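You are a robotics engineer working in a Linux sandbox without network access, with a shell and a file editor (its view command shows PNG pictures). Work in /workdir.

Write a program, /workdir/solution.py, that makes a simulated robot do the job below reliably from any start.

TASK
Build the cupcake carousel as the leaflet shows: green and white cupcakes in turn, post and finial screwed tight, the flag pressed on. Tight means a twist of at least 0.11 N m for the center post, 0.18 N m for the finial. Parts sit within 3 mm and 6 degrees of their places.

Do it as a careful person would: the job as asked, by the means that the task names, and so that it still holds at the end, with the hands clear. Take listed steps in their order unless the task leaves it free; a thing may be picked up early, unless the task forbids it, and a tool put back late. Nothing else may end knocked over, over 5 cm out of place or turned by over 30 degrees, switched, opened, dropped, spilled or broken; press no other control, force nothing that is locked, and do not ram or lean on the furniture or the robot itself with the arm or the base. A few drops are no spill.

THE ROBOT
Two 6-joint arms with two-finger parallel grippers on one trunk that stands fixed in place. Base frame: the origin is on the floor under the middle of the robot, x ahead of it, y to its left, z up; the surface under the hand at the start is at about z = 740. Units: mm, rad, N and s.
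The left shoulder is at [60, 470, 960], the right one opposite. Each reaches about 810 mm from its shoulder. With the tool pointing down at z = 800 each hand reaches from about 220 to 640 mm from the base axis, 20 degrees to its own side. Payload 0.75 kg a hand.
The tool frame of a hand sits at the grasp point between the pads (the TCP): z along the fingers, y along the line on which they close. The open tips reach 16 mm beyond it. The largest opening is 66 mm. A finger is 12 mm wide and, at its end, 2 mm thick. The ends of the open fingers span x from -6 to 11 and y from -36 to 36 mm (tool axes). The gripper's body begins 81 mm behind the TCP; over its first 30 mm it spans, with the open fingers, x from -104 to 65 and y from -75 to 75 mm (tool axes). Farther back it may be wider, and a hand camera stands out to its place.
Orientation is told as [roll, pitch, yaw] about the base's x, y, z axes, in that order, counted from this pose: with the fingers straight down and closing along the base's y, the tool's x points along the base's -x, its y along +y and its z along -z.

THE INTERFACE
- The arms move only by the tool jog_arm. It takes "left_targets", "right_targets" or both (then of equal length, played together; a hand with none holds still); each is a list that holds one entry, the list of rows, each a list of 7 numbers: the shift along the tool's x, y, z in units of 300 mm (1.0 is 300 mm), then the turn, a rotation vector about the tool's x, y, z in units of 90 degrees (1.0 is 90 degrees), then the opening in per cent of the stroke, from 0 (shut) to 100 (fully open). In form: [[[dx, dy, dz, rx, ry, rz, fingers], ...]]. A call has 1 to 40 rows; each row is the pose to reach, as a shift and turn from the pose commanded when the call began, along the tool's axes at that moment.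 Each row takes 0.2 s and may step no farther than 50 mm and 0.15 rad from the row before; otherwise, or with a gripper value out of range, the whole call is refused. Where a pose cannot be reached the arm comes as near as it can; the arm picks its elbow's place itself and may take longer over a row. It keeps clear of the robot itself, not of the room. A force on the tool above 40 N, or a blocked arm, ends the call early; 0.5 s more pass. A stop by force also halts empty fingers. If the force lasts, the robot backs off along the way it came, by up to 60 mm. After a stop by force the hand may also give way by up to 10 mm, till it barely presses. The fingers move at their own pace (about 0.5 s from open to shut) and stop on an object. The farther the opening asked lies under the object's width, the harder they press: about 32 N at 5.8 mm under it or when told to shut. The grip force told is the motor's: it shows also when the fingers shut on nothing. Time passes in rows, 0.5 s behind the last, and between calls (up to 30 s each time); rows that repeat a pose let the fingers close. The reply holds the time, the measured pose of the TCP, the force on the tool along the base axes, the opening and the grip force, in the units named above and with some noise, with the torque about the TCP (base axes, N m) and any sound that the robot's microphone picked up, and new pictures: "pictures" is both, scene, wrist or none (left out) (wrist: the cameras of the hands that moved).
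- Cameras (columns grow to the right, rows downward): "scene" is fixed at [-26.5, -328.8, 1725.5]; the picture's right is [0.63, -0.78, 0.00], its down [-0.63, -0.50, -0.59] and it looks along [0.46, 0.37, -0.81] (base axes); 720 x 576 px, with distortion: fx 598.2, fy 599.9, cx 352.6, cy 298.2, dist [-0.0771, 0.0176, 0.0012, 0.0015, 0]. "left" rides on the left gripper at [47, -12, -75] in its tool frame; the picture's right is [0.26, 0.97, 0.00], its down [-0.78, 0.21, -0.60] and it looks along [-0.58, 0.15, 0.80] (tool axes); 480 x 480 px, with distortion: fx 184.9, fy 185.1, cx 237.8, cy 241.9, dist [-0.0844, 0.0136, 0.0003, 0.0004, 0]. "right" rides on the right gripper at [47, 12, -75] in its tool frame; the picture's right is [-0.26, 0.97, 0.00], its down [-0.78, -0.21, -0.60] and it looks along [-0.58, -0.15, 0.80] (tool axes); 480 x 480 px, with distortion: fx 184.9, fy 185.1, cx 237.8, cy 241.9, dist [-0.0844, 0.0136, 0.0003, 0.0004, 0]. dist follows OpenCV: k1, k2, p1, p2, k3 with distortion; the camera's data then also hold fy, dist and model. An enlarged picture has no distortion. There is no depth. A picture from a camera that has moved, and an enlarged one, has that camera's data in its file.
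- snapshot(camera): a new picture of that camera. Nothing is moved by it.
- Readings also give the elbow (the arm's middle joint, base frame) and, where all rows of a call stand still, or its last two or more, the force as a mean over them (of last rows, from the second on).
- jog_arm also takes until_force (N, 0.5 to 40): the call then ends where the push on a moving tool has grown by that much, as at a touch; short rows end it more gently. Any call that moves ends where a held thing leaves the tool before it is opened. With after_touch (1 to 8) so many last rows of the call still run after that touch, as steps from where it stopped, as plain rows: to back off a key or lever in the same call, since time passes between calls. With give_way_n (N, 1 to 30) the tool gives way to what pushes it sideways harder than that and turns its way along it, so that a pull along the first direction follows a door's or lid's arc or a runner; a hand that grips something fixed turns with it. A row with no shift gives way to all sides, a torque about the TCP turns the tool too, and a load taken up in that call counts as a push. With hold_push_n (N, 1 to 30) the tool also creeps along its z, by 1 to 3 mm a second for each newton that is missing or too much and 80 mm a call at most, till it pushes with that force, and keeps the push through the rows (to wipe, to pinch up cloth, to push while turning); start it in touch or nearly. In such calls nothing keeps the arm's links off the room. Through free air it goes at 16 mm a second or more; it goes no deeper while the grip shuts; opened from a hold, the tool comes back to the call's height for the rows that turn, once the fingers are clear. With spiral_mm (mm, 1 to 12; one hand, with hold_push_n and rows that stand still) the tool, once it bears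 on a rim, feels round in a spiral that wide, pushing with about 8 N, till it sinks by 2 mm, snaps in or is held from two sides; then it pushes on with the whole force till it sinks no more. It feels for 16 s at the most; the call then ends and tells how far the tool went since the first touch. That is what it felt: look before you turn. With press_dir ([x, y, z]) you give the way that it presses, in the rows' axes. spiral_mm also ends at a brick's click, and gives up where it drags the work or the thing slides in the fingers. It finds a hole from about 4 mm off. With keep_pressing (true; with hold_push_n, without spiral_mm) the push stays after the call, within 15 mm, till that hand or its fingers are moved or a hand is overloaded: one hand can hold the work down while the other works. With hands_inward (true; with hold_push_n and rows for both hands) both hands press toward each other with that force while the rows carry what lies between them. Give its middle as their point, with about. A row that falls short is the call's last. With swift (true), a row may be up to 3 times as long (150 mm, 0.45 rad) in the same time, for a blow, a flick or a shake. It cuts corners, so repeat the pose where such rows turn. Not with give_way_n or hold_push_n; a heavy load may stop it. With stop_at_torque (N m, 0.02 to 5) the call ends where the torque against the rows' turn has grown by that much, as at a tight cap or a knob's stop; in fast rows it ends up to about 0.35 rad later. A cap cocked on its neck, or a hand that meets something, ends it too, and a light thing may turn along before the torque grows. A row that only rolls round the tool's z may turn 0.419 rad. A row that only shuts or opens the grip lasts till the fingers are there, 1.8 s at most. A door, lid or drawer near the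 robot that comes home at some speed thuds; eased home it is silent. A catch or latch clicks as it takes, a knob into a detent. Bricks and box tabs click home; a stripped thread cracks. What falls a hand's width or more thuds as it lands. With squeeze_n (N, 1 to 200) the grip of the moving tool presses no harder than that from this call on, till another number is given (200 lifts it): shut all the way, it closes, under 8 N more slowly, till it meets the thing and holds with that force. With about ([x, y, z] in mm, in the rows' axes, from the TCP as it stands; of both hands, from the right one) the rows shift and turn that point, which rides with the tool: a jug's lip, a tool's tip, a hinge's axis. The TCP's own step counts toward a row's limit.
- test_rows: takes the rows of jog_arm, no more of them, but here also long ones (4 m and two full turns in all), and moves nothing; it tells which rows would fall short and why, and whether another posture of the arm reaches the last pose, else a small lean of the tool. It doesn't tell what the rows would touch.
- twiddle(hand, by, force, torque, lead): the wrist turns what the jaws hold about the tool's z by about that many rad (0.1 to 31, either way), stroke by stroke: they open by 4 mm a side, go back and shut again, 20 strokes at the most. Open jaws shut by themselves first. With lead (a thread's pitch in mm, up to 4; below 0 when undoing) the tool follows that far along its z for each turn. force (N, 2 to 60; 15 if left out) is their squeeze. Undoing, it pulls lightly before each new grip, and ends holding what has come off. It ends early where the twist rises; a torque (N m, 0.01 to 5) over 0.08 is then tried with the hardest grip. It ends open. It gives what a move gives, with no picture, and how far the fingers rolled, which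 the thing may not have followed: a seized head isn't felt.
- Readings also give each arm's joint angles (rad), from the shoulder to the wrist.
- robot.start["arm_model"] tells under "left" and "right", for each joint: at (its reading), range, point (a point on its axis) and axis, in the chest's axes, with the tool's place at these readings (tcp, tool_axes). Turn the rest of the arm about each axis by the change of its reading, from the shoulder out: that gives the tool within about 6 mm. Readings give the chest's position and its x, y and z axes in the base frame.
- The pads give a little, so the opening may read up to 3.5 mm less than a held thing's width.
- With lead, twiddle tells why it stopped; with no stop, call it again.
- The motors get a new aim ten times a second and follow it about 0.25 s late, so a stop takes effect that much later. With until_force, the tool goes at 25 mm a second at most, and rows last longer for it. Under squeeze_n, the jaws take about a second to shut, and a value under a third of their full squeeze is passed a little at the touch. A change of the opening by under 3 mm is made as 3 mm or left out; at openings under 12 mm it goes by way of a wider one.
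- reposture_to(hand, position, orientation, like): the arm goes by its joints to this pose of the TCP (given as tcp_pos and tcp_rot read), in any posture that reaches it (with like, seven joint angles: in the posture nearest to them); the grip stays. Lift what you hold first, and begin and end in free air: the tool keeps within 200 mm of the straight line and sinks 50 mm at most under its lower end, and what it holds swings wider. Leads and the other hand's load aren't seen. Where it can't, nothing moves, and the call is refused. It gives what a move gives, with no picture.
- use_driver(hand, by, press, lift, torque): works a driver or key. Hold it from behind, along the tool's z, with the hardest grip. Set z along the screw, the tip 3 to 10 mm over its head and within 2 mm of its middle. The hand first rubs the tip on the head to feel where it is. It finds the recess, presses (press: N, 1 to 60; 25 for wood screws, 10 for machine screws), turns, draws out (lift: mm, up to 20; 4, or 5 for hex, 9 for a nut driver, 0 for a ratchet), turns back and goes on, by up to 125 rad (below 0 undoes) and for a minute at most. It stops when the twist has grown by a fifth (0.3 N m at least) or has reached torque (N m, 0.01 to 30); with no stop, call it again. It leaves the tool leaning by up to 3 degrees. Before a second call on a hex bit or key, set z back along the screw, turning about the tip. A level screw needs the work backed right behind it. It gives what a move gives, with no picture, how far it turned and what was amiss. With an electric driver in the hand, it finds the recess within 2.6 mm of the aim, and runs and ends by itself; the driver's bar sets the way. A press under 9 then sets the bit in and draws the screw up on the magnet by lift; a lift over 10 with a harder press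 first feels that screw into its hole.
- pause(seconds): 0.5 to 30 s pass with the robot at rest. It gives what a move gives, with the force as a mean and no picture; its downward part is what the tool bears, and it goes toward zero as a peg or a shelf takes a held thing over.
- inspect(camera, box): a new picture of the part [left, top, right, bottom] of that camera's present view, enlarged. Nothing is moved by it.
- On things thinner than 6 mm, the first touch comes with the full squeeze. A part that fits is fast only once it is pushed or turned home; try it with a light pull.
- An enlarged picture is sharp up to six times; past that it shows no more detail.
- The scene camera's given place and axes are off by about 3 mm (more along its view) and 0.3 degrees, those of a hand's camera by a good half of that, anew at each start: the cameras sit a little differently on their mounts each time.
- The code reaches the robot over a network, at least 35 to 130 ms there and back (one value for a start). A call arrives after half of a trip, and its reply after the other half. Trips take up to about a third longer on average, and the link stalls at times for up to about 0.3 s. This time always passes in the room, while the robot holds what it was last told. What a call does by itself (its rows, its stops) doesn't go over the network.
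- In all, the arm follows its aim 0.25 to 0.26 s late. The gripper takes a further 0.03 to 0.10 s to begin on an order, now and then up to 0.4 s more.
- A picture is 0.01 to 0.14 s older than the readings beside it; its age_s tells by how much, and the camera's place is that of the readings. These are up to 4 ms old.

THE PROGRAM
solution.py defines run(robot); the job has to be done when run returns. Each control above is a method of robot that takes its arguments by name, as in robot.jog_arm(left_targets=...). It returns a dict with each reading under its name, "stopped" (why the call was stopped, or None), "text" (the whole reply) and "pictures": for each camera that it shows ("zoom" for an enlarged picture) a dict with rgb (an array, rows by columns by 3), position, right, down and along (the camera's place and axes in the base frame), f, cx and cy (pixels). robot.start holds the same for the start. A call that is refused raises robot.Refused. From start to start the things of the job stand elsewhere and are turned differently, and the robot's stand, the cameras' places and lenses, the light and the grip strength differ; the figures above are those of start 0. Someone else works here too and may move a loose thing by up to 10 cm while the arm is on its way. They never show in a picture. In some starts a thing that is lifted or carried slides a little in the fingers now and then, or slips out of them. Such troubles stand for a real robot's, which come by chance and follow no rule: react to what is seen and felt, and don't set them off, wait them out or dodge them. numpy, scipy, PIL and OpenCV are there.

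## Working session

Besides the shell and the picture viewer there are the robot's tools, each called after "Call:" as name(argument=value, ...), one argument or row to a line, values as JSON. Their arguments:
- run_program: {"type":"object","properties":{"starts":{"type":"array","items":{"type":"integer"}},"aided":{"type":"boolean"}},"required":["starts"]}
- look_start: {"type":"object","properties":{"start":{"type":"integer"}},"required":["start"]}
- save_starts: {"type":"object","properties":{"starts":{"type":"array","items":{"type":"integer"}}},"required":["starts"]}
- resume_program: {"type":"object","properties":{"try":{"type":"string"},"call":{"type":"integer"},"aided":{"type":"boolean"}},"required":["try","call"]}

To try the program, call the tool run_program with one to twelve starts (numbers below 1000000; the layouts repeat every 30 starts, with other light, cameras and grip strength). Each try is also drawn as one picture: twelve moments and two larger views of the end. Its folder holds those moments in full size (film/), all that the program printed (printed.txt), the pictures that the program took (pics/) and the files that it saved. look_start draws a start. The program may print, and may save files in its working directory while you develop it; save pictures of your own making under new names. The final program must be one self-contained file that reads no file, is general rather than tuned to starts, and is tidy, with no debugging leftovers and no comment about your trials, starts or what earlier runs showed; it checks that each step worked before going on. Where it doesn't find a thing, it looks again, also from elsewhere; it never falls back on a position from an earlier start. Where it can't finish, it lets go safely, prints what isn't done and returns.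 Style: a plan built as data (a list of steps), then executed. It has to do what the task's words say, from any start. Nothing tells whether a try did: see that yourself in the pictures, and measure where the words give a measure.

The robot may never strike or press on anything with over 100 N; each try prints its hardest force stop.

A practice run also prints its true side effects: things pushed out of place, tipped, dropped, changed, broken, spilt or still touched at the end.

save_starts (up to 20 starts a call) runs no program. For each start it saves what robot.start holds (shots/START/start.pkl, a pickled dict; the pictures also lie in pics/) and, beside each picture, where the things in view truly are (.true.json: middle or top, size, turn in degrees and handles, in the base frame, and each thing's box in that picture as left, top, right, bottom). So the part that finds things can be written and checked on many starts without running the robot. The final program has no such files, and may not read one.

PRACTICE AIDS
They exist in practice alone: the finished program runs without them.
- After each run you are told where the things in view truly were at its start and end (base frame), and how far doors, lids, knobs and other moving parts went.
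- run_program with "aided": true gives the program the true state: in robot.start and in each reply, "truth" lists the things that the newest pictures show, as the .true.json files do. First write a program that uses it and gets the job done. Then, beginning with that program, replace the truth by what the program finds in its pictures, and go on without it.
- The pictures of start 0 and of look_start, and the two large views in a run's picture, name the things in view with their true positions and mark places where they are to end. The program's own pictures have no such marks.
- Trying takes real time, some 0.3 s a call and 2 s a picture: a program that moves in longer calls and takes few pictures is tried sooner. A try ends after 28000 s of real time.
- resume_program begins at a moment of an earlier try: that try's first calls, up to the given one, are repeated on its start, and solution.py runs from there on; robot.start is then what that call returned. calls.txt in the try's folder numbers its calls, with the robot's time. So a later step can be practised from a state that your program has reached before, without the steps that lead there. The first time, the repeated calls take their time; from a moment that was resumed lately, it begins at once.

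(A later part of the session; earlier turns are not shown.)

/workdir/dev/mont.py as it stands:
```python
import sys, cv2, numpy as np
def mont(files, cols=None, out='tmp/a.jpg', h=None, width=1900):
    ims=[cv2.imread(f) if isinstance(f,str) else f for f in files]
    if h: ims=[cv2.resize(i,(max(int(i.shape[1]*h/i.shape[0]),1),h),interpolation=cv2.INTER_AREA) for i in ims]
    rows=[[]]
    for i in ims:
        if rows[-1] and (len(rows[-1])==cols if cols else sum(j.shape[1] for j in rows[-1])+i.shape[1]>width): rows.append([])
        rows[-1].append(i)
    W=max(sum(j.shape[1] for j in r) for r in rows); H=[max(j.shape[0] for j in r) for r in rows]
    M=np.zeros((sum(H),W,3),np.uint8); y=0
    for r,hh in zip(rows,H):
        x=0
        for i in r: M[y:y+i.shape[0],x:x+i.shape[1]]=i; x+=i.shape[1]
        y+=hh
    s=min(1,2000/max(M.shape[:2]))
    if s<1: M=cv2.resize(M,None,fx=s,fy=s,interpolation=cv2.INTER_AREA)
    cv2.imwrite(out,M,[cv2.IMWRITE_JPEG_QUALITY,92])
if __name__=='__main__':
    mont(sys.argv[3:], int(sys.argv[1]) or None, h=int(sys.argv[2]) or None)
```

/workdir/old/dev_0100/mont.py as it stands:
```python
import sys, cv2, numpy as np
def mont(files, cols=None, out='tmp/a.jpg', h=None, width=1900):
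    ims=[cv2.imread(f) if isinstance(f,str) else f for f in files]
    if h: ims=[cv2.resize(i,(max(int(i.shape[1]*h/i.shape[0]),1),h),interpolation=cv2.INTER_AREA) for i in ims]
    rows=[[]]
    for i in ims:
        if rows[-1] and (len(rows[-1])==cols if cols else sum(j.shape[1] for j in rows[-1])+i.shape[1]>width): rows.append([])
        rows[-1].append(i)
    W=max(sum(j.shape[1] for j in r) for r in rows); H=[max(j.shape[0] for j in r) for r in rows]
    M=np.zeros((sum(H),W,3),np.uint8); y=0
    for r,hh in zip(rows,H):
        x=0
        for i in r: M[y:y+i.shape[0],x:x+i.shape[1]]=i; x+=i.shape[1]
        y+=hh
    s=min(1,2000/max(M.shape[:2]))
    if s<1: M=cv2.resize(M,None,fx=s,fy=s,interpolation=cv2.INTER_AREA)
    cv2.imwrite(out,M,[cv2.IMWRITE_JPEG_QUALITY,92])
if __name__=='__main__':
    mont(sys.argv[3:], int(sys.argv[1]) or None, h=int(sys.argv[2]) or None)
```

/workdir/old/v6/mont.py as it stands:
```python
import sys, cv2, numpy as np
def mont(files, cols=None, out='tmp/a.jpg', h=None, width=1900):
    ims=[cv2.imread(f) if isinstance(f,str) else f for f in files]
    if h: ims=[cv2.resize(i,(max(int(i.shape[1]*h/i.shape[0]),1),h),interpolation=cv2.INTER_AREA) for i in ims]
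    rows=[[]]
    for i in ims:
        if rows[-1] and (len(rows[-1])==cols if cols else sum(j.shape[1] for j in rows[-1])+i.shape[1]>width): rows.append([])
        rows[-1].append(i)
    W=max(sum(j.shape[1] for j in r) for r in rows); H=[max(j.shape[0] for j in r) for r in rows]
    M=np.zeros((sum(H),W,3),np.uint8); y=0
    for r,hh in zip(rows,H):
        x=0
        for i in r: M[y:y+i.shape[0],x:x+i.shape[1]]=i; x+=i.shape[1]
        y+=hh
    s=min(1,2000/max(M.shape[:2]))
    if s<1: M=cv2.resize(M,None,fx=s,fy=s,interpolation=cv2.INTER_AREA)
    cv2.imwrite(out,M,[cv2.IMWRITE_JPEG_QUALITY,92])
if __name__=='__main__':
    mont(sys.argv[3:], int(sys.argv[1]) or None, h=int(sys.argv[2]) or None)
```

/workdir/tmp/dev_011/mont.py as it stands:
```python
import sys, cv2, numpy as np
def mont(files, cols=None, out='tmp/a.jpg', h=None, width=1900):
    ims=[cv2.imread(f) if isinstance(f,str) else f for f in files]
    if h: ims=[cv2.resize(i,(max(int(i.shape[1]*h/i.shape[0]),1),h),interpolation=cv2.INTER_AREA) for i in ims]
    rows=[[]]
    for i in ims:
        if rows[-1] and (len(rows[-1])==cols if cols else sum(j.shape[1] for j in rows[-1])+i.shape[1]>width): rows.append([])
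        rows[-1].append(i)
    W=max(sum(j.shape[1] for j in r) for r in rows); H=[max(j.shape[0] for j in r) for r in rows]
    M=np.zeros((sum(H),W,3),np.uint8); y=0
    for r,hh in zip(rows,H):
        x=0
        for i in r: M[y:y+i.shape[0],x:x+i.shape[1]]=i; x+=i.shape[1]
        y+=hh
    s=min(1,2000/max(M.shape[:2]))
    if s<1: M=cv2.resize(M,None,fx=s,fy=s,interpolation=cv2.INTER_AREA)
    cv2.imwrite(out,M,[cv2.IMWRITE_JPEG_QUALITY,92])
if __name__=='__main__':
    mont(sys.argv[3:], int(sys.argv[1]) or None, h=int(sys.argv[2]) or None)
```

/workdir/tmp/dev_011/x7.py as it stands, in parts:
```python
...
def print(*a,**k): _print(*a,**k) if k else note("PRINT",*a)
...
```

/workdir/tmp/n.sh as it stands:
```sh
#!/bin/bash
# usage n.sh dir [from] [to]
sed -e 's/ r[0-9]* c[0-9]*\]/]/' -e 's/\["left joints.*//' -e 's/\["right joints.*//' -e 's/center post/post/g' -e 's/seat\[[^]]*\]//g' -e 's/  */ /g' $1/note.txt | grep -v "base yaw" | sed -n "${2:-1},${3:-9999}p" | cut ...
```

Call:
run_program(
  starts=[0,1,3,5,7,9,13,14,16,19],
  aided=true,
)

```text
start 0: the program ran to its end; ended at 816 s after 612 calls; force stops 0; side effects: none; picture: runs/012_start0/film.png
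truly, at the start (base frame, mm): mirror drum middle [402.0, -385.0, 800.0], turned -19.0 degrees; mini cupcake middle [293.0, 491.0, 766.0], turned -105.0 degrees; mini cupcake middle [458.0, 324.0, 766.0], turned -32.0 degrees; mini cupcake middle [473.0, 415.0, 766.0], turned -27.0 degrees; mini cupcake middle [321.0, 328.0, 766.0], turned -22.0 degrees; mini cupcake middle [397.0, 608.0, 766.0], turned 66.0 degrees; mini cupcake middle [640.0, 635.0, 766.0], turned 119.0 degrees; twisted pole middle [572.0, 512.0, 810.0], turned -84.0 degrees; twisted pole middle [577.0, 472.0, 810.0], turned -84.0 degrees; twisted pole middle [581.0, 432.0, 810.0], turned -84.0 degrees; twisted pole middle [585.0, 392.0, 810.0], turned -84.0 degrees; twisted pole middle [590.0, 353.0, 810.0], turned -84.0 degrees; twisted pole middle [594.0, 313.0, 810.0], turned -84.0 degrees; striped canopy middle [571.0, -174.0, 774.0], turned 178.0 degrees; center post middle [284.0, -45.0, 842.0], turned -75.0 degrees; finial middle [291.0, 9.0, 754.0], turned 171.0 degrees
truly, at the end (base frame, mm): mirror drum middle [402.0, -385.0, 800.0], turned -19.0 degrees; mini cupcake middle [293.0, 491.0, 766.0], turned -105.0 degrees; mini cupcake middle [458.0, 324.0, 766.0], turned -32.0 degrees; mini cupcake middle [473.0, 415.0, 766.0], turned -27.0 degrees; mini cupcake middle [321.0, 328.0, 766.0], turned -22.0 degrees; mini cupcake middle [397.0, 608.0, 766.0], turned 66.0 degrees; mini cupcake middle [640.0, 635.0, 766.0], turned 119.0 degrees; twisted pole middle [572.0, 512.0, 810.0], turned -84.0 degrees; twisted pole middle [577.0, 472.0, 810.0], turned -84.0 degrees; twisted pole middle [581.0, 432.0, 810.0], turned -84.0 degrees; twisted pole middle [585.0, 392.0, 810.0], turned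 -84.0 degrees; twisted pole middle [590.0, 353.0, 810.0], turned -84.0 degrees; twisted pole middle [594.0, 313.0, 810.0], turned -84.0 degrees; striped canopy middle [445.0, 150.0, 900.0], turned 150.0 degrees; finial middle [445.0, 150.0, 953.0], turned 179.0 degrees; pennant flag middle [453.0, 164.0, 993.0], turned 59.0 degrees
steps done 4 t 816.4

start 1: the program ran to its end; ended at 969 s after 748 calls; force stops 0; side effects: none; picture: runs/012_start1/film.png
truly, at the start (base frame, mm): mirror drum middle [393.0, -438.0, 800.0], turned -4.0 degrees; mini cupcake middle [688.0, 207.0, 766.0], turned -174.0 degrees; mini cupcake middle [476.0, 348.0, 766.0], turned -16.0 degrees; mini cupcake middle [368.0, 277.0, 766.0], turned 134.0 degrees; mini cupcake middle [388.0, 172.0, 766.0], turned -165.0 degrees; mini cupcake middle [340.0, 387.0, 766.0], turned -75.0 degrees; mini cupcake middle [482.0, 229.0, 766.0], turned -93.0 degrees; twisted pole middle [590.0, 370.0, 810.0], turned -85.0 degrees; twisted pole middle [593.0, 330.0, 810.0], turned -85.0 degrees; twisted pole middle [597.0, 290.0, 810.0], turned -85.0 degrees; twisted pole middle [600.0, 250.0, 810.0], turned -85.0 degrees; twisted pole middle [604.0, 211.0, 810.0], turned -85.0 degrees; twisted pole middle [607.0, 171.0, 810.0], turned -85.0 degrees; striped canopy middle [589.0, -303.0, 774.0], turned 8.0 degrees; center post middle [376.0, -183.0, 842.0], turned -100.0 degrees; finial middle [308.0, -74.0, 754.0], turned -178.0 degrees
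truly, at the end (base frame, mm): mirror drum middle [393.0, -438.0, 800.0], turned -4.0 degrees; mini cupcake middle [688.0, 207.0, 766.0], turned -174.0 degrees; mini cupcake middle [476.0, 348.0, 766.0], turned -16.0 degrees; mini cupcake middle [368.0, 277.0, 766.0], turned 134.0 degrees; mini cupcake middle [388.0, 172.0, 766.0], turned -165.0 degrees; mini cupcake middle [340.0, 387.0, 766.0], turned -75.0 degrees; mini cupcake middle [482.0, 229.0, 766.0], turned -93.0 degrees; twisted pole middle [590.0, 370.0, 810.0], turned -85.0 degrees; twisted pole middle [593.0, 330.0, 810.0], turned -85.0 degrees; twisted pole middle [597.0, 290.0, 810.0], turned -85.0 degrees; twisted pole middle [600.0, 250.0, 810.0], turned -85.0 degrees; twisted pole middle [604.0, 211.0, 810.0], turned -85.0 degrees; twisted pole middle [607.0, 171.0, 810.0], turned -85.0 degrees; striped canopy middle [496.0, 3.0, 900.0], turned 32.0 degrees; center post middle [496.0, 2.0, 852.0], turned -99.0 degrees; finial middle [496.0, 2.0, 953.0], turned 51.0 degrees
steps done 4 t 969.2

start 3: the program ran to its end; ended at 902 s after 668 calls; force stops 0; side effects: none; picture: runs/012_start3/film.png
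truly, at the start (base frame, mm): mirror drum middle [304.0, -380.0, 800.0], turned 41.0 degrees; mini cupcake middle [275.0, 152.0, 766.0], turned 105.0 degrees; mini cupcake middle [426.0, 456.0, 766.0], turned -60.0 degrees; mini cupcake middle [636.0, 263.0, 766.0], turned -44.0 degrees; mini cupcake middle [316.0, 342.0, 766.0], turned -92.0 degrees; mini cupcake middle [632.0, 374.0, 766.0], turned -161.0 degrees; mini cupcake middle [291.0, 418.0, 766.0], turned -137.0 degrees; twisted pole middle [543.0, 512.0, 810.0], turned -100.0 degrees; twisted pole middle [536.0, 473.0, 810.0], turned -100.0 degrees; twisted pole middle [529.0, 433.0, 810.0], turned -100.0 degrees; twisted pole middle [523.0, 394.0, 810.0], turned -100.0 degrees; twisted pole middle [516.0, 354.0, 810.0], turned -100.0 degrees; twisted pole middle [509.0, 315.0, 810.0], turned -100.0 degrees; striped canopy middle [551.0, -207.0, 774.0], turned 128.0 degrees; center post middle [333.0, -90.0, 842.0], turned -93.0 degrees; finial middle [277.0, -250.0, 753.0], turned 178.0 degrees
truly, at the end (base frame, mm): mirror drum middle [304.0, -380.0, 800.0], turned 41.0 degrees; mini cupcake middle [275.0, 152.0, 766.0], turned 105.0 degrees; mini cupcake middle [426.0, 456.0, 766.0], turned -60.0 degrees; mini cupcake middle [636.0, 263.0, 766.0], turned -44.0 degrees; mini cupcake middle [316.0, 342.0, 766.0], turned -92.0 degrees; mini cupcake middle [632.0, 374.0, 766.0], turned -161.0 degrees; mini cupcake middle [291.0, 418.0, 766.0], turned -137.0 degrees; twisted pole middle [543.0, 512.0, 810.0], turned -100.0 degrees; twisted pole middle [536.0, 473.0, 810.0], turned -100.0 degrees; twisted pole middle [529.0, 433.0, 810.0], turned -100.0 degrees; twisted pole middle [523.0, 394.0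, 810.0], turned -100.0 degrees; twisted pole middle [516.0, 354.0, 810.0], turned -100.0 degrees; twisted pole middle [509.0, 315.0, 810.0], turned -100.0 degrees; striped canopy middle [445.0, 100.0, 900.0], turned -150.0 degrees; center post middle [445.0, 100.0, 852.0], turned -85.0 degrees; finial middle [445.0, 100.0, 953.0], turned 87.0 degrees
steps done 4 t 901.7

start 5: the program ran to its end; ended at 986 s after 736 calls; force stops 0; side effects: none; picture: runs/012_start5/film.png
truly, at the start (base frame, mm): mirror drum middle [387.0, -341.0, 800.0], turned 24.0 degrees; mini cupcake middle [626.0, 554.0, 766.0], turned 69.0 degrees; mini cupcake middle [464.0, 352.0, 766.0], turned 131.0 degrees; mini cupcake middle [333.0, 241.0, 766.0], turned 67.0 degrees; mini cupcake middle [467.0, 436.0, 766.0], turned -117.0 degrees; mini cupcake middle [689.0, 292.0, 766.0], turned 174.0 degrees; mini cupcake middle [478.0, 501.0, 766.0], turned -177.0 degrees; twisted pole middle [610.0, 475.0, 810.0], turned -90.0 degrees; twisted pole middle [610.0, 435.0, 810.0], turned -90.0 degrees; twisted pole middle [610.0, 395.0, 810.0], turned -90.0 degrees; twisted pole middle [610.0, 355.0, 810.0], turned -90.0 degrees; twisted pole middle [610.0, 315.0, 810.0], turned -90.0 degrees; twisted pole middle [610.0, 275.0, 810.0], turned -90.0 degrees; striped canopy middle [587.0, -316.0, 774.0], turned -115.0 degrees; center post middle [370.0, -99.0, 842.0], turned -92.0 degrees; finial middle [293.0, -50.0, 754.0], turned -174.0 degrees
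truly, at the end (base frame, mm): mirror drum middle [387.0, -341.0, 800.0], turned 24.0 degrees; mini cupcake middle [626.0, 554.0, 766.0], turned 69.0 degrees; mini cupcake middle [464.0, 352.0, 766.0], turned 131.0 degrees; mini cupcake middle [333.0, 241.0, 766.0], turned 67.0 degrees; mini cupcake middle [467.0, 436.0, 766.0], turned -117.0 degrees; mini cupcake middle [689.0, 292.0, 766.0], turned 174.0 degrees; mini cupcake middle [478.0, 501.0, 766.0], turned -177.0 degrees; twisted pole middle [610.0, 475.0, 810.0], turned -90.0 degrees; twisted pole middle [610.0, 435.0, 810.0], turned -90.0 degrees; twisted pole middle [610.0, 395.0, 810.0], turned -90.0 degrees; twisted pole middle [610.0, 355.0, 810.0], turned -90.0 degrees; twisted pole middle [610.0, 315.0, 810.0], turned -90.0 degrees; twisted pole middle [610.0, 275.0, 810.0], turned -90.0 degrees; striped canopy middle [491.0, 109.0, 900.0], turned -29.0 degrees; finial middle [491.0, 108.0, 953.0], turned -157.0 degrees; pennant flag middle [507.0, 108.0, 993.0], turned 1.0 degrees
steps done 4 t 986.0

start 7: the program ran to its end; ended at 941 s after 690 calls; force stops 0; side effects: none; picture: runs/012_start7/film.png
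truly, at the start (base frame, mm): mirror drum middle [362.0, -332.0, 800.0], turned -47.0 degrees; mini cupcake middle [451.0, 474.0, 766.0], turned -71.0 degrees; mini cupcake middle [324.0, 608.0, 766.0], turned 90.0 degrees; mini cupcake middle [335.0, 438.0, 766.0], turned -140.0 degrees; mini cupcake middle [335.0, 83.0, 766.0], turned -60.0 degrees; mini cupcake middle [417.0, 583.0, 766.0], turned -33.0 degrees; mini cupcake middle [718.0, 446.0, 766.0], turned 64.0 degrees; twisted pole middle [548.0, 506.0, 810.0], turned -79.0 degrees; twisted pole middle [556.0, 466.0, 810.0], turned -79.0 degrees; twisted pole middle [564.0, 427.0, 810.0], turned -79.0 degrees; twisted pole middle [571.0, 388.0, 810.0], turned -79.0 degrees; twisted pole middle [579.0, 349.0, 810.0], turned -79.0 degrees; twisted pole middle [587.0, 309.0, 810.0], turned -79.0 degrees; striped canopy middle [584.0, -227.0, 774.0], turned 122.0 degrees; center post middle [352.0, -39.0, 842.0], turned -98.0 degrees; finial middle [293.0, -122.0, 754.0], turned -143.0 degrees
truly, at the end (base frame, mm): mirror drum middle [362.0, -332.0, 800.0], turned -47.0 degrees; mini cupcake middle [451.0, 474.0, 766.0], turned -71.0 degrees; mini cupcake middle [324.0, 608.0, 766.0], turned 90.0 degrees; mini cupcake middle [335.0, 438.0, 766.0], turned -140.0 degrees; mini cupcake middle [335.0, 83.0, 766.0], turned -60.0 degrees; mini cupcake middle [417.0, 583.0, 766.0], turned -33.0 degrees; mini cupcake middle [718.0, 446.0, 766.0], turned 64.0 degrees; twisted pole middle [548.0, 506.0, 810.0], turned -79.0 degrees; twisted pole middle [556.0, 466.0, 810.0], turned -79.0 degrees; twisted pole middle [564.0, 427.0, 810.0], turned -79.0 degrees; twisted pole middle [571.0, 388.0, 810.0], turned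 -79.0 degrees; twisted pole middle [579.0, 349.0, 810.0], turned -79.0 degrees; twisted pole middle [587.0, 309.0, 810.0], turned -79.0 degrees; striped canopy middle [495.0, 150.0, 900.0], turned -156.0 degrees; finial middle [495.0, 150.0, 953.0], turned -160.0 degrees; pennant flag middle [505.0, 162.0, 993.0], turned 48.0 degrees
steps done 4 t 941.4

start 9: the program ran to its end; ended at 1113 s after 777 calls; force stops 0; side effects: none; picture: runs/012_start9/film.png
truly, at the start (base frame, mm): mirror drum middle [418.0, -317.0, 800.0], turned -10.0 degrees; mini cupcake middle [504.0, 326.0, 766.0], turned 179.0 degrees; mini cupcake middle [379.0, 462.0, 766.0], turned 161.0 degrees; mini cupcake middle [424.0, 370.0, 766.0], turned -164.0 degrees; mini cupcake middle [583.0, 470.0, 766.0], turned -93.0 degrees; mini cupcake middle [413.0, 558.0, 766.0], turned 58.0 degrees; mini cupcake middle [496.0, 476.0, 766.0], turned -23.0 degrees; twisted pole middle [689.0, 469.0, 810.0], turned -102.0 degrees; twisted pole middle [681.0, 430.0, 810.0], turned -102.0 degrees; twisted pole middle [673.0, 391.0, 810.0], turned -102.0 degrees; twisted pole middle [665.0, 351.0, 810.0], turned -102.0 degrees; twisted pole middle [657.0, 312.0, 810.0], turned -102.0 degrees; twisted pole middle [649.0, 273.0, 810.0], turned -102.0 degrees; striped canopy middle [615.0, -232.0, 774.0], turned 94.0 degrees; center post middle [389.0, -71.0, 842.0], turned -99.0 degrees; finial middle [335.0, 46.0, 754.0], turned -137.0 degrees
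truly, at the end (base frame, mm): mirror drum middle [418.0, -317.0, 800.0], turned -10.0 degrees; mini cupcake middle [504.0, 326.0, 766.0], turned 179.0 degrees; mini cupcake middle [379.0, 462.0, 766.0], turned 161.0 degrees; mini cupcake middle [424.0, 370.0, 766.0], turned -164.0 degrees; mini cupcake middle [583.0, 470.0, 766.0], turned -93.0 degrees; mini cupcake middle [413.0, 558.0, 766.0], turned 58.0 degrees; mini cupcake middle [496.0, 476.0, 766.0], turned -23.0 degrees; twisted pole middle [689.0, 469.0, 810.0], turned -102.0 degrees; twisted pole middle [681.0, 430.0, 810.0], turned -102.0 degrees; twisted pole middle [673.0, 391.0, 810.0], turned -102.0 degrees; twisted pole middle [665.0, 351.0, 810.0], turned -102.0 degrees; twisted pole middle [657.0, 312.0, 810.0], turned -102.0 degrees; twisted pole middle [649.0, 273.0, 810.0], turned -102.0 degrees; striped canopy middle [494.0, 102.0, 900.0], turned 150.0 degrees; finial middle [495.0, 101.0, 953.0], turned 36.0 degrees; pennant flag middle [494.0, 86.0, 993.0], turned -91.0 degrees
steps done 4 t 1113.1

start 13: the program ran to its end; ended at 944 s after 709 calls; force stops 0; side effects: none; picture: runs/012_start13/film.png
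truly, at the start (base frame, mm): mirror drum middle [285.0, -443.0, 800.0], turned -154.0 degrees; mini cupcake middle [410.0, 372.0, 766.0], turned 135.0 degrees; mini cupcake middle [286.0, 41.0, 766.0], turned 19.0 degrees; mini cupcake middle [623.0, 198.0, 766.0], turned -82.0 degrees; mini cupcake middle [289.0, 151.0, 766.0], turned -104.0 degrees; mini cupcake middle [395.0, 489.0, 766.0], turned -31.0 degrees; mini cupcake middle [637.0, 348.0, 766.0], turned 57.0 degrees; twisted pole middle [535.0, 415.0, 810.0], turned -89.0 degrees; twisted pole middle [535.0, 375.0, 810.0], turned -89.0 degrees; twisted pole middle [536.0, 335.0, 810.0], turned -89.0 degrees; twisted pole middle [537.0, 295.0, 810.0], turned -89.0 degrees; twisted pole middle [538.0, 255.0, 810.0], turned -89.0 degrees; twisted pole middle [539.0, 215.0, 810.0], turned -89.0 degrees; striped canopy middle [541.0, -272.0, 774.0], turned -85.0 degrees; center post middle [285.0, -189.0, 842.0], turned -75.0 degrees; finial middle [275.0, -233.0, 764.0], turned -31.0 degrees
truly, at the end (base frame, mm): mirror drum middle [285.0, -443.0, 800.0], turned -154.0 degrees; mini cupcake middle [410.0, 372.0, 766.0], turned 135.0 degrees; mini cupcake middle [286.0, 41.0, 766.0], turned 19.0 degrees; mini cupcake middle [623.0, 198.0, 766.0], turned -82.0 degrees; mini cupcake middle [289.0, 151.0, 766.0], turned -104.0 degrees; mini cupcake middle [395.0, 489.0, 766.0], turned -31.0 degrees; mini cupcake middle [637.0, 348.0, 766.0], turned 57.0 degrees; twisted pole middle [535.0, 415.0, 810.0], turned -89.0 degrees; twisted pole middle [535.0, 375.0, 810.0], turned -89.0 degrees; twisted pole middle [536.0, 335.0, 810.0], turned -89.0 degrees; twisted pole middle [537.0, 295.0, 810.0],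 turned -89.0 degrees; twisted pole middle [538.0, 255.0, 810.0], turned -89.0 degrees; twisted pole middle [539.0, 215.0, 810.0], turned -89.0 degrees; striped canopy middle [428.0, 52.0, 900.0], turned 18.0 degrees; finial middle [428.0, 51.0, 953.0], turned -115.0 degrees; pennant flag middle [421.0, 37.0, 991.0], turned -116.0 degrees
steps done 4 t 943.7

start 14: the program ran to its end; ended at 973 s after 765 calls; force stops 0; side effects: none; picture: runs/012_start14/film.png
truly, at the start (base frame, mm): mirror drum middle [325.0, -439.0, 800.0], turned 3.0 degrees; mini cupcake middle [400.0, 229.0, 766.0], turned -24.0 degrees; mini cupcake middle [652.0, 71.0, 766.0], turned -78.0 degrees; mini cupcake middle [424.0, 414.0, 766.0], turned 95.0 degrees; mini cupcake middle [322.0, 296.0, 766.0], turned -137.0 degrees; mini cupcake middle [691.0, 304.0, 766.0], turned 90.0 degrees; mini cupcake middle [484.0, 374.0, 766.0], turned -84.0 degrees; twisted pole middle [560.0, 412.0, 810.0], turned -76.0 degrees; twisted pole middle [570.0, 373.0, 810.0], turned -76.0 degrees; twisted pole middle [579.0, 334.0, 810.0], turned -76.0 degrees; twisted pole middle [589.0, 295.0, 810.0], turned -76.0 degrees; twisted pole middle [598.0, 256.0, 810.0], turned -76.0 degrees; twisted pole middle [608.0, 217.0, 810.0], turned -76.0 degrees; striped canopy middle [601.0, -258.0, 774.0], turned -90.0 degrees; center post middle [377.0, -144.0, 842.0], turned -79.0 degrees; finial middle [330.0, -36.0, 754.0], turned -175.0 degrees
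truly, at the end (base frame, mm): mirror drum middle [325.0, -439.0, 800.0], turned 3.0 degrees; mini cupcake middle [400.0, 229.0, 766.0], turned -24.0 degrees; mini cupcake middle [652.0, 71.0, 766.0], turned -78.0 degrees; mini cupcake middle [424.0, 414.0, 766.0], turned 95.0 degrees; mini cupcake middle [322.0, 296.0, 766.0], turned -137.0 degrees; mini cupcake middle [691.0, 304.0, 766.0], turned 90.0 degrees; mini cupcake middle [484.0, 374.0, 766.0], turned -84.0 degrees; twisted pole middle [560.0, 412.0, 810.0], turned -76.0 degrees; twisted pole middle [570.0, 373.0, 810.0], turned -76.0 degrees; twisted pole middle [579.0, 334.0, 810.0], turned -76.0 degrees; twisted pole middle [589.0, 295.0, 810.0], turned -76.0 degrees; twisted pole middle [598.0, 256.0, 810.0], turned -76.0 degrees; twisted pole middle [608.0, 217.0, 810.0], turned -76.0 degrees; striped canopy middle [494.0, 50.0, 900.0], turned -151.0 degrees; center post middle [494.0, 50.0, 852.0], turned -108.0 degrees; finial middle [494.0, 50.0, 953.0], turned -111.0 degrees
steps done 4 t 973.1

start 16: the program ran to its end; ended at 928 s after 647 calls; force stops 0; side effects: none; picture: runs/012_start16/film.png
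truly, at the start (base frame, mm): mirror drum middle [332.0, -392.0, 800.0], turned 158.0 degrees; mini cupcake middle [309.0, 438.0, 766.0], turned -86.0 degrees; mini cupcake middle [360.0, 364.0, 766.0], turned 81.0 degrees; mini cupcake middle [431.0, 581.0, 766.0], turned -95.0 degrees; mini cupcake middle [389.0, 303.0, 766.0], turned 93.0 degrees; mini cupcake middle [647.0, 445.0, 766.0], turned 55.0 degrees; mini cupcake middle [657.0, 526.0, 766.0], turned 172.0 degrees; twisted pole middle [494.0, 527.0, 810.0], turned -86.0 degrees; twisted pole middle [497.0, 488.0, 810.0], turned -86.0 degrees; twisted pole middle [499.0, 448.0, 810.0], turned -86.0 degrees; twisted pole middle [502.0, 408.0, 810.0], turned -86.0 degrees; twisted pole middle [505.0, 368.0, 810.0], turned -86.0 degrees; twisted pole middle [507.0, 328.0, 810.0], turned -86.0 degrees; striped canopy middle [476.0, -190.0, 774.0], turned 94.0 degrees; center post middle [285.0, -118.0, 842.0], turned -88.0 degrees; finial middle [282.0, 48.0, 754.0], turned -176.0 degrees
truly, at the end (base frame, mm): mirror drum middle [332.0, -392.0, 800.0], turned 158.0 degrees; mini cupcake middle [309.0, 438.0, 766.0], turned -86.0 degrees; mini cupcake middle [360.0, 364.0, 766.0], turned 81.0 degrees; mini cupcake middle [431.0, 581.0, 766.0], turned -95.0 degrees; mini cupcake middle [389.0, 303.0, 766.0], turned 93.0 degrees; mini cupcake middle [647.0, 445.0, 766.0], turned 55.0 degrees; mini cupcake middle [657.0, 526.0, 766.0], turned 172.0 degrees; twisted pole middle [494.0, 527.0, 810.0], turned -86.0 degrees; twisted pole middle [497.0, 488.0, 810.0], turned -86.0 degrees; twisted pole middle [499.0, 448.0, 810.0], turned -86.0 degrees; twisted pole middle [502.0, 408.0, 810.0], turned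 -86.0 degrees; twisted pole middle [505.0, 368.0, 810.0], turned -86.0 degrees; twisted pole middle [507.0, 328.0, 810.0], turned -86.0 degrees; striped canopy middle [445.0, 100.0, 900.0], turned 28.0 degrees; center post middle [445.0, 100.0, 852.0], turned -80.0 degrees; finial middle [445.0, 100.0, 953.0], turned 30.0 degrees
steps done 4 t 927.6

start 19: the program ran to its end; ended at 938 s after 733 calls; force stops 0; side effects: none; picture: runs/012_start19/film.png
truly, at the start (base frame, mm): mirror drum middle [405.0, -455.0, 800.0], turned -169.0 degrees; mini cupcake middle [469.0, 300.0, 766.0], turned -56.0 degrees; mini cupcake middle [764.0, 354.0, 766.0], turned -5.0 degrees; mini cupcake middle [535.0, 355.0, 766.0], turned 86.0 degrees; mini cupcake middle [442.0, 482.0, 766.0], turned -119.0 degrees; mini cupcake middle [688.0, 189.0, 766.0], turned 147.0 degrees; mini cupcake middle [425.0, 158.0, 766.0], turned -89.0 degrees; twisted pole middle [601.0, 414.0, 810.0], turned -87.0 degrees; twisted pole middle [604.0, 374.0, 810.0], turned -87.0 degrees; twisted pole middle [606.0, 334.0, 810.0], turned -87.0 degrees; twisted pole middle [608.0, 294.0, 810.0], turned -87.0 degrees; twisted pole middle [610.0, 254.0, 810.0], turned -87.0 degrees; twisted pole middle [612.0, 214.0, 810.0], turned -87.0 degrees; striped canopy middle [607.0, -370.0, 774.0], turned 172.0 degrees; center post middle [355.0, -171.0, 842.0], turned -83.0 degrees; finial middle [407.0, -229.0, 754.0], turned -13.0 degrees
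truly, at the end (base frame, mm): mirror drum middle [405.0, -455.0, 800.0], turned -169.0 degrees; mini cupcake middle [469.0, 300.0, 766.0], turned -56.0 degrees; mini cupcake middle [764.0, 354.0, 766.0], turned -5.0 degrees; mini cupcake middle [535.0, 355.0, 766.0], turned 86.0 degrees; mini cupcake middle [442.0, 482.0, 766.0], turned -119.0 degrees; mini cupcake middle [688.0, 189.0, 766.0], turned 147.0 degrees; mini cupcake middle [425.0, 158.0, 766.0], turned -89.0 degrees; twisted pole middle [601.0, 414.0, 810.0], turned -87.0 degrees; twisted pole middle [604.0, 374.0, 810.0], turned -87.0 degrees; twisted pole middle [606.0, 334.0, 810.0], turned -87.0 degrees; twisted pole middle [608.0, 294.0, 810.0], turned -87.0 degrees; twisted pole middle [610.0, 254.0, 810.0], turned -87.0 degrees; twisted pole middle [612.0, 214.0, 810.0], turned -87.0 degrees; striped canopy middle [492.0, 0.0, 900.0], turned -156.0 degrees; center post middle [491.0, 0.0, 852.0], turned -100.0 degrees; finial middle [491.0, 0.0, 953.0], turned -116.0 degrees
steps done 4 t 938.3
```

```bash
cd /workdir; for s in 0 13 5 9; do echo "== $s"; n=$(grep -n ">> attempt flag" runs/012_start$s/note.txt | head -1 | cut -d: -f1); W=190 tmp/n.sh runs/012_start$s $n $((n+60)) | grep -v "home_in\|placing" | sed -e 's/ trim\[[^]]*\]//' -e 's/base\[.*//' -e 's/mid\[.*//'; done
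```

```text
== 0
[575 752s] >> attempt flag3
[575 752s] choose [1] [0] -> (left flag T[-1.6 6.1 17.4] lean-45 ) 
[578 764s] check_part left flag -> 0.81 
[581 772s] check_part left flag -> 0.77 
[586 778s] shut_on left flag -> None gap 11.8 force 32.1
[588 780s] check_grip left -> 0.73 grip[ 0.6 0.9 -0.9][0.3 0.8 1.1] gap11.8
[591 789s] send [20] RAISES a pose was out of reach
[591 789s] go left [ 0.89 0.14 1.8 -0.79 0.72 -1.98] 120 RAISES a pose was out of reach
[591 789s] put left (12.00 18.00 24.00 30.00) RAISES a pose was out of reach
[591 789s] attempt flag3 RAISES a pose was out of reach
[591 789s] PRINT Trying again: a pose was out of reach.
[591 789s] >> mend flag3 [1]
[592 789s] check_grip left -> 0.67 grip[ 0.7 0.6 -1.3][0.2 0.8 1.4] gap11.8
[592 789s] >> attempt flag3
[595 794s] check_grip left -> 0.78 grip[ 1.3 -0.7 -4.5][0.3 1.2 2.2] gap11.8
[598 794s] check_seat left flag -> (0.60 0.73) off[-1. 0.4 18.9] tilt[-0.4 -1.9] grip[ 0. 0.1 -1.2][0.1 0.4 2.8] gap11.8 
[599 796s] line err [0.4 0.5 0.7] off[ 0.4 0.5 14.7] tilt[-0.7 -0.8] F [-0.1, -0.4, 2.2]
[600 798s] line err [0.7 0.6 1. ] off[0.7 0.6 4. ] tilt[-0.6 -0.8] F [0.5, 0.8, 1.7]
[602 800s] press left 12.00 -> None off[0.5 0.8 2.1] tilt[-0.4 -0.8] F[-0.9, -0.7, -0.3]
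[605 800s] check_seat left flag -> (0.65 0.77) off[0.1 0.8 0.4] tilt[ 0.5 -0.5] grip[-0.8 -0. -0.1][-1.4 -0.2 3.8] gap11.8 
[610 804s] check_seat left flag -> (0.59 0.83) off[0.1 0.3 0.5] tilt[0.1 0. ] grip[-0.8 -0. -0.1][-1.4 -0.2 3.8] gap22.8 
[612 816s] PRINT The carousel is built.
[612 816s] end
== 13
[664 886s] >> attempt flag3
[664 886s] choose [1] [0] -> (right flag T[ 5.8 1.6 19.4] lean-30 ) 
[666 892s] check_part right flag -> 0.72 
[668 893s] check_part right flag -> 0.73 
[671 898s] shut_on right flag -> None gap 11.9 force 33.2
[673 900s] check_grip right -> 0.85 grip[-0. -0.2 -0.2][-0.3 -0.1 -0. ] gap11.9
[677 910s] check_grip right -> 0.79 grip[ 0.2 0.1 -0.6][-0.5 0.1 -0. ] gap11.9
[680 910s] check_seat right flag -> (0.81 0.79) off[ 1.2 4.1 21.4] tilt[-3.6 -0.9] grip[-0.5 -0.2 0.6][-0.6 -0.2 -0. ] gap11.9 
[681 912s] line err [-0.4 0.7 0.2] off[-0.4 0.8 14.2] tilt[-3.7 -1.6] F [7.0, 8.7, 0.7]
[682 914s] line err [ 1. -0.1 0.2] off[1.1 0. 3.2] tilt[-3.9 -1.7] F [1.7, 3.8, 3.0]
[684 916s] press right 12.00 -> None off[1.2 0.3 2.3] tilt[-3.8 -1.8] F[-1.0, -1.3, -0.6]
[687 916s] check_seat right flag -> (0.85 0.76) off[0.4 0.2 2.7] tilt[-2. -0.1] grip[0. 0.3 0.2][ 0.6 -2.2 0.6] gap11.9 
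[689 920s] press right 18.00 -> None off[1.1 0.3 5.8] tilt[-2. -0.] F[-5.4, -5.7, -1.4]
[692 920s] check_seat right flag -> (0.79 0.78) off[0.6 0.5 5.4] tilt[-1.3 0.2] grip[0.1 0.2 0.1][ 1. -2.5 1.1] gap11.9 
[694 923s] press right 24.00 -> None off[ 1. -0.6 2.2] tilt[-1. 0.8] F[1.5, 0.9, -0.6]
[697 923s] check_seat right flag -> (0.82 0.77) off[ 0.3 -0. 2.4] tilt[-0.8 0.1] grip[ 0.2 0.2 -0.2][ 1.2 -1.7 1.4] gap11.9 
[699 928s] TEXT None ['heard: snap']
[699 928s] press right 30.00 -> None off[ 0.7 -0.6 1.1] tilt[-0.8 0.2] F[-0.7, -1.4, -4.5]
[702 928s] check_seat right flag -> (0.81 0.76) off[0.2 0.3 1.1] tilt[-1.3 -0.2] grip[ 0.5 0.1 -0.5][ 0.8 -1.1 1.1] gap11.9 
[707 932s] check_seat right flag -> (0.58 0.78) off[0.3 0.3 0.5] tilt[-0.1 -0.1] grip[ 0.5 0.1 -0.5][ 0.8 -1.1 1.1] gap22.8 
[709 944s] PRINT The carousel is built.
[709 944s] end
== 5
[633 794s] >> attempt flag3
[633 794s] choose [1] [0] -> (right flag T[ 0. 0. 21.] lean0 ) 
[635 799s] check_part right flag -> 0.67 
[637 800s] check_part right flag -> 0.60 
[639 804s] shut_on right flag -> None gap 11.7 force 32.6
[641 806s] check_grip right -> 0.52 grip[ 1.8 0.9 -0.4][0.8 0.3 0.5] gap11.7
[643 810s] check_grip right -> 0.54 grip[ 7.2 1.5 -4.2][ 0.8 -2.3 0.8] gap11.7
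[644 811s] line err [0.5 0.2 0.8] off[0.5 0.1 8.8] tilt[0. 0.1] F [-0.1, 2.4, 0.6]
[645 813s] line err [1.1 1.5 5.1] off[1.2 1.5 5.2] tilt[-0.2 -0.1] F [-2.0, -4.2, 9.8]
[647 816s] choose [1] [0] -> (left flag T[-2.2 -0.6 19.7] lean-15 ) 
[651 834s] check_part left flag -> 0.58 
[653 836s] check_part left flag -> 0.52 
[657 842s] shut_on left flag RAISES the fingers missed the flag
[657 842s] attempt flag3 RAISES the fingers missed the flag
[657 842s] PRINT Trying again: the fingers missed the flag.
[657 842s] >> mend flag3 [1]
[657 842s] >> survey
[680 891s] take_stock [11] -> True [('bas', 493, 109), ('can', 493, 109), ('cen', 494, 109), ('fin', 493, 109), ('dru', 390, -339), ('pol', 612, 357), ('pol', 613, 317), ('pol', 612, 397), (
[680 891s] survey -> None 
[680 891s] >> attempt flag3
[683 904s] check_part left flag True -> 0.89 
[683 904s] look_closely flag -> None 
[683 904s] choose [1] [0] -> (left flag T[ -1.6 -11.9 8. ] lean-95 ) 
[685 909s] check_part left flag -> 0.86 
[687 911s] check_part left flag -> 0.85 
[692 917s] shut_on left flag -> None gap 11.8 force 32.7
[693 919s] line err [ 0.1 -0.5 -0.5] off[-2.5 -5.2 35. ] tilt[48. 31.1] F [-0.5, 0.2, -3.1]
[694 919s] check_grip left -> 0.73 grip[-0.8 0.7 -0.5][ 0.1 -0.1 -1.8] gap11.8
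[696 923s] check_grip left -> 0.74 grip[-0.8 0.7 -1.1][ 0.1 -0.2 -2. ] gap11.8
[697 924s] line err [ 0.8 -0. -0.5] off[ 0.9 -0. 7.6] tilt[-28.7 49.4] F [-0.8, 1.4, 1.0]
[698 925s] line err [ 1. -1.5 3.5] off[ 1. -1.6 3.5] tilt[-28.7 49.4] F [-3.3, 6.9, 3.1]
[704 932s] check_part left flag True -> 0.78 
[704 932s] look_closely flag -> None 
[704 932s] choose [1] [0] -> (right flag T[ -1.5 -11.7 11.1] lean80 ) 
[707 946s] check_part right flag -> 0.79 
[709 947s] check_part right flag -> 0.77 
[711 951s] shut_on right flag -> None gap 12.0 force 32.8
[712 952s] line err [0.4 0.5 0.1] off[ 1.8 4.6 32. ] tilt[-29.2 48.4] F [-0.3, -0.2, -2.3]
[713 952s] check_grip right -> 0.69 grip[1.3 0.4 0. ][-0. -0.7 0.1] gap12.0
[716 962s] check_grip right -> 0.52 grip[ 4.9 0.7 -0.6][-0. -3.5 0.4] gap12.0
[719 962s] check_seat right flag -> (0.56 0.81) off[-0.1 -1.2 21. ] tilt[-0.2 -0.6] grip[2.4 0.6 2.6][ 0.1 -0.6 0.4] gap12.0 
[720 964s] line err [1.5 0. 2.7] off[ 1.5 0.1 16.8] tilt[-0.4 -0.7] F [-0.4, -1.1, 0.8]
[724 968s] line err [-0.2 -0.4 -0.3] off[-0.2 -0.4 2.7] tilt[-0.4 -0.4] F [-1.5, -1.1, 1.1]
[726 970s] press right 12.00 -> None off[-0.7 -0.6 -0.5] tilt[-0.3 0. ] F[0.0, 0.1, 0.7]
[729 970s] check_seat right flag -> (0.54 0.76) off[ 0.1 -0.2 -0. ] tilt[-0.6 -0. ] grip[ 1.8 -0.2 2.4][-0.3 -0.6 0.2] gap12.0 
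[734 975s] check_seat right flag -> (0.44 0.76) off[ 0.4 1.1 -0.2] tilt[-0.5 -1.1] grip[ 1.8 -0.2 2.4][-0.3 -0.6 0.2] gap22.9 
[736 986s] PRINT The carousel is built.
[736 986s] end
== 9
[601 774s] >> attempt flag3
[601 774s] choose [1] [0] -> (right flag T[ 0. 0. 21.] lean0 ) 
[603 779s] check_part right flag -> 0.66 
[605 780s] check_part right flag -> 0.62 
[607 784s] shut_on right flag -> None gap 11.8 force 31.6
[609 786s] check_grip right -> 0.51 grip[ 3.3 1.5 -1. ][0.2 1.4 0.4] gap11.8
[611 789s] check_grip right -> 0.54 grip[ 8.8 2.1 -6.5][ 0.5 -1.4 0.8] gap11.8
[612 791s] line err [ 0.8 -1.2 -0.7] off[ 0.7 -1.2 7.3] tilt[0.1 0.2] F [-1.1, -2.5, 2.4]
[614 793s] line err [2.1 1.6 7.5] off[2.2 1.7 7.5] tilt[-0.4 -0.5] F [-4.5, -7.7, 9.1]
[616 796s] choose [1] [0] -> (left flag T[-2.2 0.6 19.7] lean-15 ) 
[620 814s] check_part left flag -> 0.42 
[622 816s] check_part left flag -> 0.69 
[628 824s] shut_on left flag RAISES the fingers missed the flag
[628 824s] attempt flag3 RAISES the fingers missed the flag
[628 824s] PRINT Trying again: the fingers missed the flag.
[628 824s] >> mend flag3 [1]
[628 824s] >> survey
[651 861s] take_stock [11] -> True [('bas', 491, 102), ('can', 491, 103), ('cen', 491, 102), ('fin', 491, 102), ('dru', 415, -316), ('pol', 644, 274), ('pol', 653, 313), ('pol', 660, 352), (
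[651 861s] survey -> None 
[651 861s] >> attempt flag3
[654 876s] check_part left flag True -> 0.17 
[657 887s] check_part left flag True -> 0.39 
[660 897s] check_part left flag True -> 0.19 
[661 897s] check_part left flag -> 0.05 
[661 897s] look_closely flag RAISES the flag is not where it was
[661 897s] attempt flag3 RAISES the flag is not where it was
[661 897s] PRINT Trying again: the flag is not where it was.
[661 897s] >> mend flag3 [2]
[661 897s] >> survey
[682 938s] take_stock [11] -> True [('bas', 491, 102), ('can', 491, 103), ('cen', 491, 102), ('fin', 491, 102), ('dru', 415, -316), ('pol', 644, 274), ('pol', 669, 392), ('pol', 685, 470), (
[682 938s] survey -> None 
[682 938s] >> attempt flag3
[685 949s] check_part left flag True -> 0.07 
[688 960s] check_part left flag True -> 0.30 
[691 970s] check_part left flag True -> 0.19 
[692 970s] check_part left flag -> 0.01 
[692 970s] look_closely flag RAISES the flag is not where it was
[692 970s] attempt flag3 RAISES the flag is not where it was
[692 970s] PRINT Trying again: the flag is not where it was.
[692 970s] >> mend flag3 [3]
[692 970s] >> survey
[713 1013s] take_stock [11] -> True [('bas', 491, 102), ('can', 491, 102), ('cen', 491, 102), ('fin', 491, 102), ('dru', 415, -316), ('pol', 644, 274), ('pol', 669, 392), ('pol', 653, 313), 
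[713 1013s] survey -> None 
[713 1013s] >> attempt flag3
[716 1025s] check_part left flag True -> 0.87 
[716 1025s] look_closely flag -> None 
[716 1025s] choose [1] [0] -> (left flag T[ -3.1 -11.5 8. ] lean-95 ) 
[718 1030s] check_part left flag -> 0.84 
[720 1032s] check_part left flag -> 0.85 
[725 1038s] shut_on left flag -> None gap 11.6 force 32.3
[726 1040s] line err [ 0.5 -0.9 0.4] off[ 5.9 -0.1 36.7] tilt[29.6 48.8] F [1.7, -3.9, -1.9]
[727 1040s] check_grip left -> 0.79 grip[-1.3 0.9 0.3][-0.1 1.8 -1.2] gap11.6
[729 1044s] check_grip left -> 0.73 grip[-1.1 1. -0.3][-0. 1.4 -1.3] gap11.6
[730 1045s] line err [-0.7 2.3 1.8] off[-0.7 2.3 9.8] tilt[57.2 -0. ] F [-3.0, 4.9, 4.1]
```

```bash
cd /workdir; grep -h "PRINT\|TEXT" runs/012_start*/note.txt | cut -c1-170 | head -50; for s in 0 1 3 5 7 9 13 14 16 19; do tail -n1 runs/012_start$s/note.txt; done
```

```text
[591 789s r1168 c28] PRINT Trying again: a pose was out of reach.
[612 816s r1203 c30] PRINT The carousel is built.
[346 451s r657 c25] PRINT Trying again: the finial needs another grip.
[351 461s r707 c26] PRINT Trying again: the finial needs another grip.
[748 969s r1381 c43] PRINT The carousel is built.
[315 437s r596 c27] PRINT Trying again: the canopy does not go into its place.
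[699 928s r1410 c37] TEXT None ['heard: snap']
[709 944s r1432 c38] PRINT The carousel is built.
[300 374s r468 c19] PRINT Trying again: the canopy is not where it was.
[371 498s r749 c33] PRINT Trying again: the finial needs another grip.
[765 973s r1361 c46] PRINT The carousel is built.
[307 438s r586 c32] PRINT Trying again: the left arm has no free way.
[310 455s r709 c36] PRINT Trying again: the left arm has no free way.
[647 928s r1283 c48] PRINT The carousel is built.
[86 116s r159 c15] PRINT Trying again: the center post does not go into its place.
[733 938s r1330 c29] PRINT The carousel is built.
[317 420s r654 c25] PRINT Trying again: the finial is not where it was.
[668 902s r1278 c41] PRINT The carousel is built.
[657 842s r1185 c30] PRINT Trying again: the fingers missed the flag.
[736 986s r1366 c46] PRINT The carousel is built.
[282 393s r538 c26] PRINT Trying again: the canopy can't be put there as it is held.
[283 393s r540 c26] PRINT Trying again: the canopy can't be put there as it is held.
[319 440s r604 c29] PRINT Trying again: the canopy does not go into its place.
[690 941s r1384 c44] PRINT The carousel is built.
[628 824s r1222 c29] PRINT Trying again: the fingers missed the flag.
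[661 897s r1328 c62] PRINT Trying again: the flag is not where it was.
[692 970s r1439 c93] PRINT Trying again: the flag is not where it was.
[777 1113s r1613 c110] PRINT The carousel is built.
[612 816s r1203 c30] end
[748 969s r1381 c43] end
[668 902s r1278 c41] end
[736 986s r1366 c46] end
[690 941s r1384 c44] end
[777 1113s r1613 c110] end
[709 944s r1432 c38] end
[765 973s r1361 c46] end
[647 928s r1283 c48] end
[733 938s r1330 c29] end
```

```bash
cd /workdir; cat > tmp/lg.py <<'EOF'
import pickle,sys,numpy as np
def load(d):
    f=open(d+'/log.pkl','rb'); L=[]
    while True:
        try: L.append(pickle.load(f))
        except Exception: return L
if __name__=='__main__':
    L=load(sys.argv[1]); side=sys.argv[4]
    for e in L[int(sys.argv[2]):int(sys.argv[3])+1]:
        r=e['rep']
        if e['name']=='jog_arm': print(e['n'],len(e['kw'].get(side+'_targets',[[]])[0]),r[side+'_tcp_pos'],'F',r[side+'_wrist_force'],'gap',r[side+'_finger_gap'],[k for k in r if 'heard' in k or 'sound' in k],r['stopped'])
EOF
python3 tmp/lg.py runs/012_start13 681 703 right; python3 -c "
import sys; sys.path.insert(0,'tmp'); from lg import *
L=load('runs/012_start13'); print(L[698]['rep']['text'][:900]); print(L[699]['rep']['text'][:900]); print({k:v for k,v in L[699]['rep'].items() if k not in ('text','truth')})"; R=runs/012_start5; python3 dev/mont.py 0 300 $R/v063[5-9]*.jpg $R/v06[4-5]*.jpg runs/012_start9/v06[0-2]*.jpg
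```

```text
681 4 [426.7, 41.6, 995.0] F [7.0, 8.7, 0.7] gap 11.9 [] None
682 6 [428.1, 40.8, 984.0] F [1.7, 3.8, 3.0] gap 11.9 [] None
683 4 [428.1, 40.9, 982.8] F [3.8, 5.0, 9.9] gap 11.9 [] None
684 2 [428.3, 41.0, 983.1] F [-1.0, -1.3, -0.6] gap 11.9 [] None
688 5 [428.2, 40.7, 982.3] F [1.4, 0.7, 12.7] gap 11.9 [] None
689 2 [428.6, 41.5, 986.3] F [-5.4, -5.7, -1.4] gap 11.9 [] None
693 6 [428.4, 40.7, 982.4] F [3.6, 5.0, 15.5] gap 11.9 [] None
694 2 [428.4, 40.8, 982.9] F [1.5, 0.9, -0.6] gap 11.9 [] None
698 8 [428.4, 40.5, 982.1] F [5.1, 8.5, 19.4] gap 11.9 [] None
699 3 [427.9, 40.6, 981.3] F [-0.7, -1.4, -4.5] gap 11.9 ['heard'] None
703 3 [427.5, 40.4, 980.9] F [-0.5, -0.2, 0.3] gap 22.8 [] None
time_s: 926.4
left_tcp_pos: [255.8, 41.9, 1040.0]
left_tcp_rot: [-0.009, -0.492, -0.012]
left_wrist_force: [0.3, -2.5, 0.3]
left_ft_torque: [0.01, 0.01, -0.02]
left_finger_gap: 65.6
left_finger_force: 0.1
left_joint angles: [1.337, 0.271, 0.0, 1.356, -0.482, 1.396, 1.379]
left_elbow: [92.1, 336.0, 1233.1]
right_tcp_pos: [428.4, 40.5, 982.1]
right_tcp_rot: [0.016, 0.55, -1.788]
right_wrist_force: [5.1, 8.5, 19.4]
right_ft_torque: [0.22, -0.06, -0.07]
right_finger_gap: 11.9
right_finger_force: 32.8
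right_joint angles: [0.874, 0.674, 0.0, 0.915, 0.262, 1.063, 2.595]
right_elbow: [209.9, -290.8, 1157.0]
right joints allow a turn about the tool's z of: [0.349, -5.585]
chest position: [-0.1, 0.1, 960.0]
chest axes: [[1.0, 0.0, 0.0001], [0.0, 1.0, -0.0001], [-0.0001, 0.0001, 1.0]]
time_s: 927.7
left_tcp_pos: [255.7, 41.9, 1040.1]
left_tcp_rot: [-0.009, -0.492, -0.012]
left_wrist_force: [0.3, -2.9, 0.1]
left_ft_torque: [0.05, 0.04, -0.04]
left_finger_gap: 65.6
left_finger_force: 0.0
left_joint angles: [1.337, 0.271, 0.0, 1.356, -0.482, 1.396, 1.379]
left_elbow: [92.1, 336.0, 1233.1]
right_tcp_pos: [427.9, 40.6, 981.3]
right_tcp_rot: [0.014, 0.55, -1.79]
right_wrist_force: [-0.7, -1.4, -4.5]
right_ft_torque: [0.12, 0.08, -0.03]
right_finger_gap: 11.9
right_finger_force: 32.6
right_joint angles: [0.874, 0.675, 0.0, 0.913, 0.264, 1.065, 2.595]
right_elbow: [209.9, -290.8, 1157.0]
right joints allow a turn about the tool's z of: [0.349, -5.585]
chest position: [0.1, 0.1, 960.0]
chest axes: [[1.0, 0.0, -0.0001], [0.0, 1.0, -0.0001], [0.0001, 0.0001, 1.0]]
heard: snap
{'stopped': None, 'time_s': 927.7, 'left_tcp_pos': [255.7, 41.9, 1040.1], 'left_tcp_rot': [-0.009, -0.492, -0.012], 'left_wrist_force': [0.3, -2.9, 0.1], 'left_ft_torque': [0.05, 0.04, -0.04], 'left_finger_gap': 65.6, 'left_finger_force': 0.0, 'left_joint angles': [1.337, 0.271, 0.0, 1.356, -0.482, 1.396, 1.379], 'left_elbow': [92.1, 336.0, 1233.1], 'right_tcp_pos': [427.9, 40.6, 981.3], 'right_tcp_rot': [0.014, 0.55, -1.79], 'right_wrist_force': [-0.7, -1.4, -4.5], 'right_ft_torque': [0.12, 0.08, -0.03], 'right_finger_gap': 11.9, 'right_finger_force': 32.6, 'right_joint angles': [0.874, 0.675, 0.0, 0.913, 0.264, 1.065, 2.595], 'right_elbow': [209.9, -290.8, 1157.0], "right joints allow a turn about the tool's z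 of": [0.349, -5.585], 'chest position': [0.1, 0.1, 960.0], 'chest axes': [[1.0, 0.0, -0.0001], [0.0, 1.0, -0.0001], [0.0001, 0.0001, 1.0]], 'heard': 'snap', 'pictures': {}}
```

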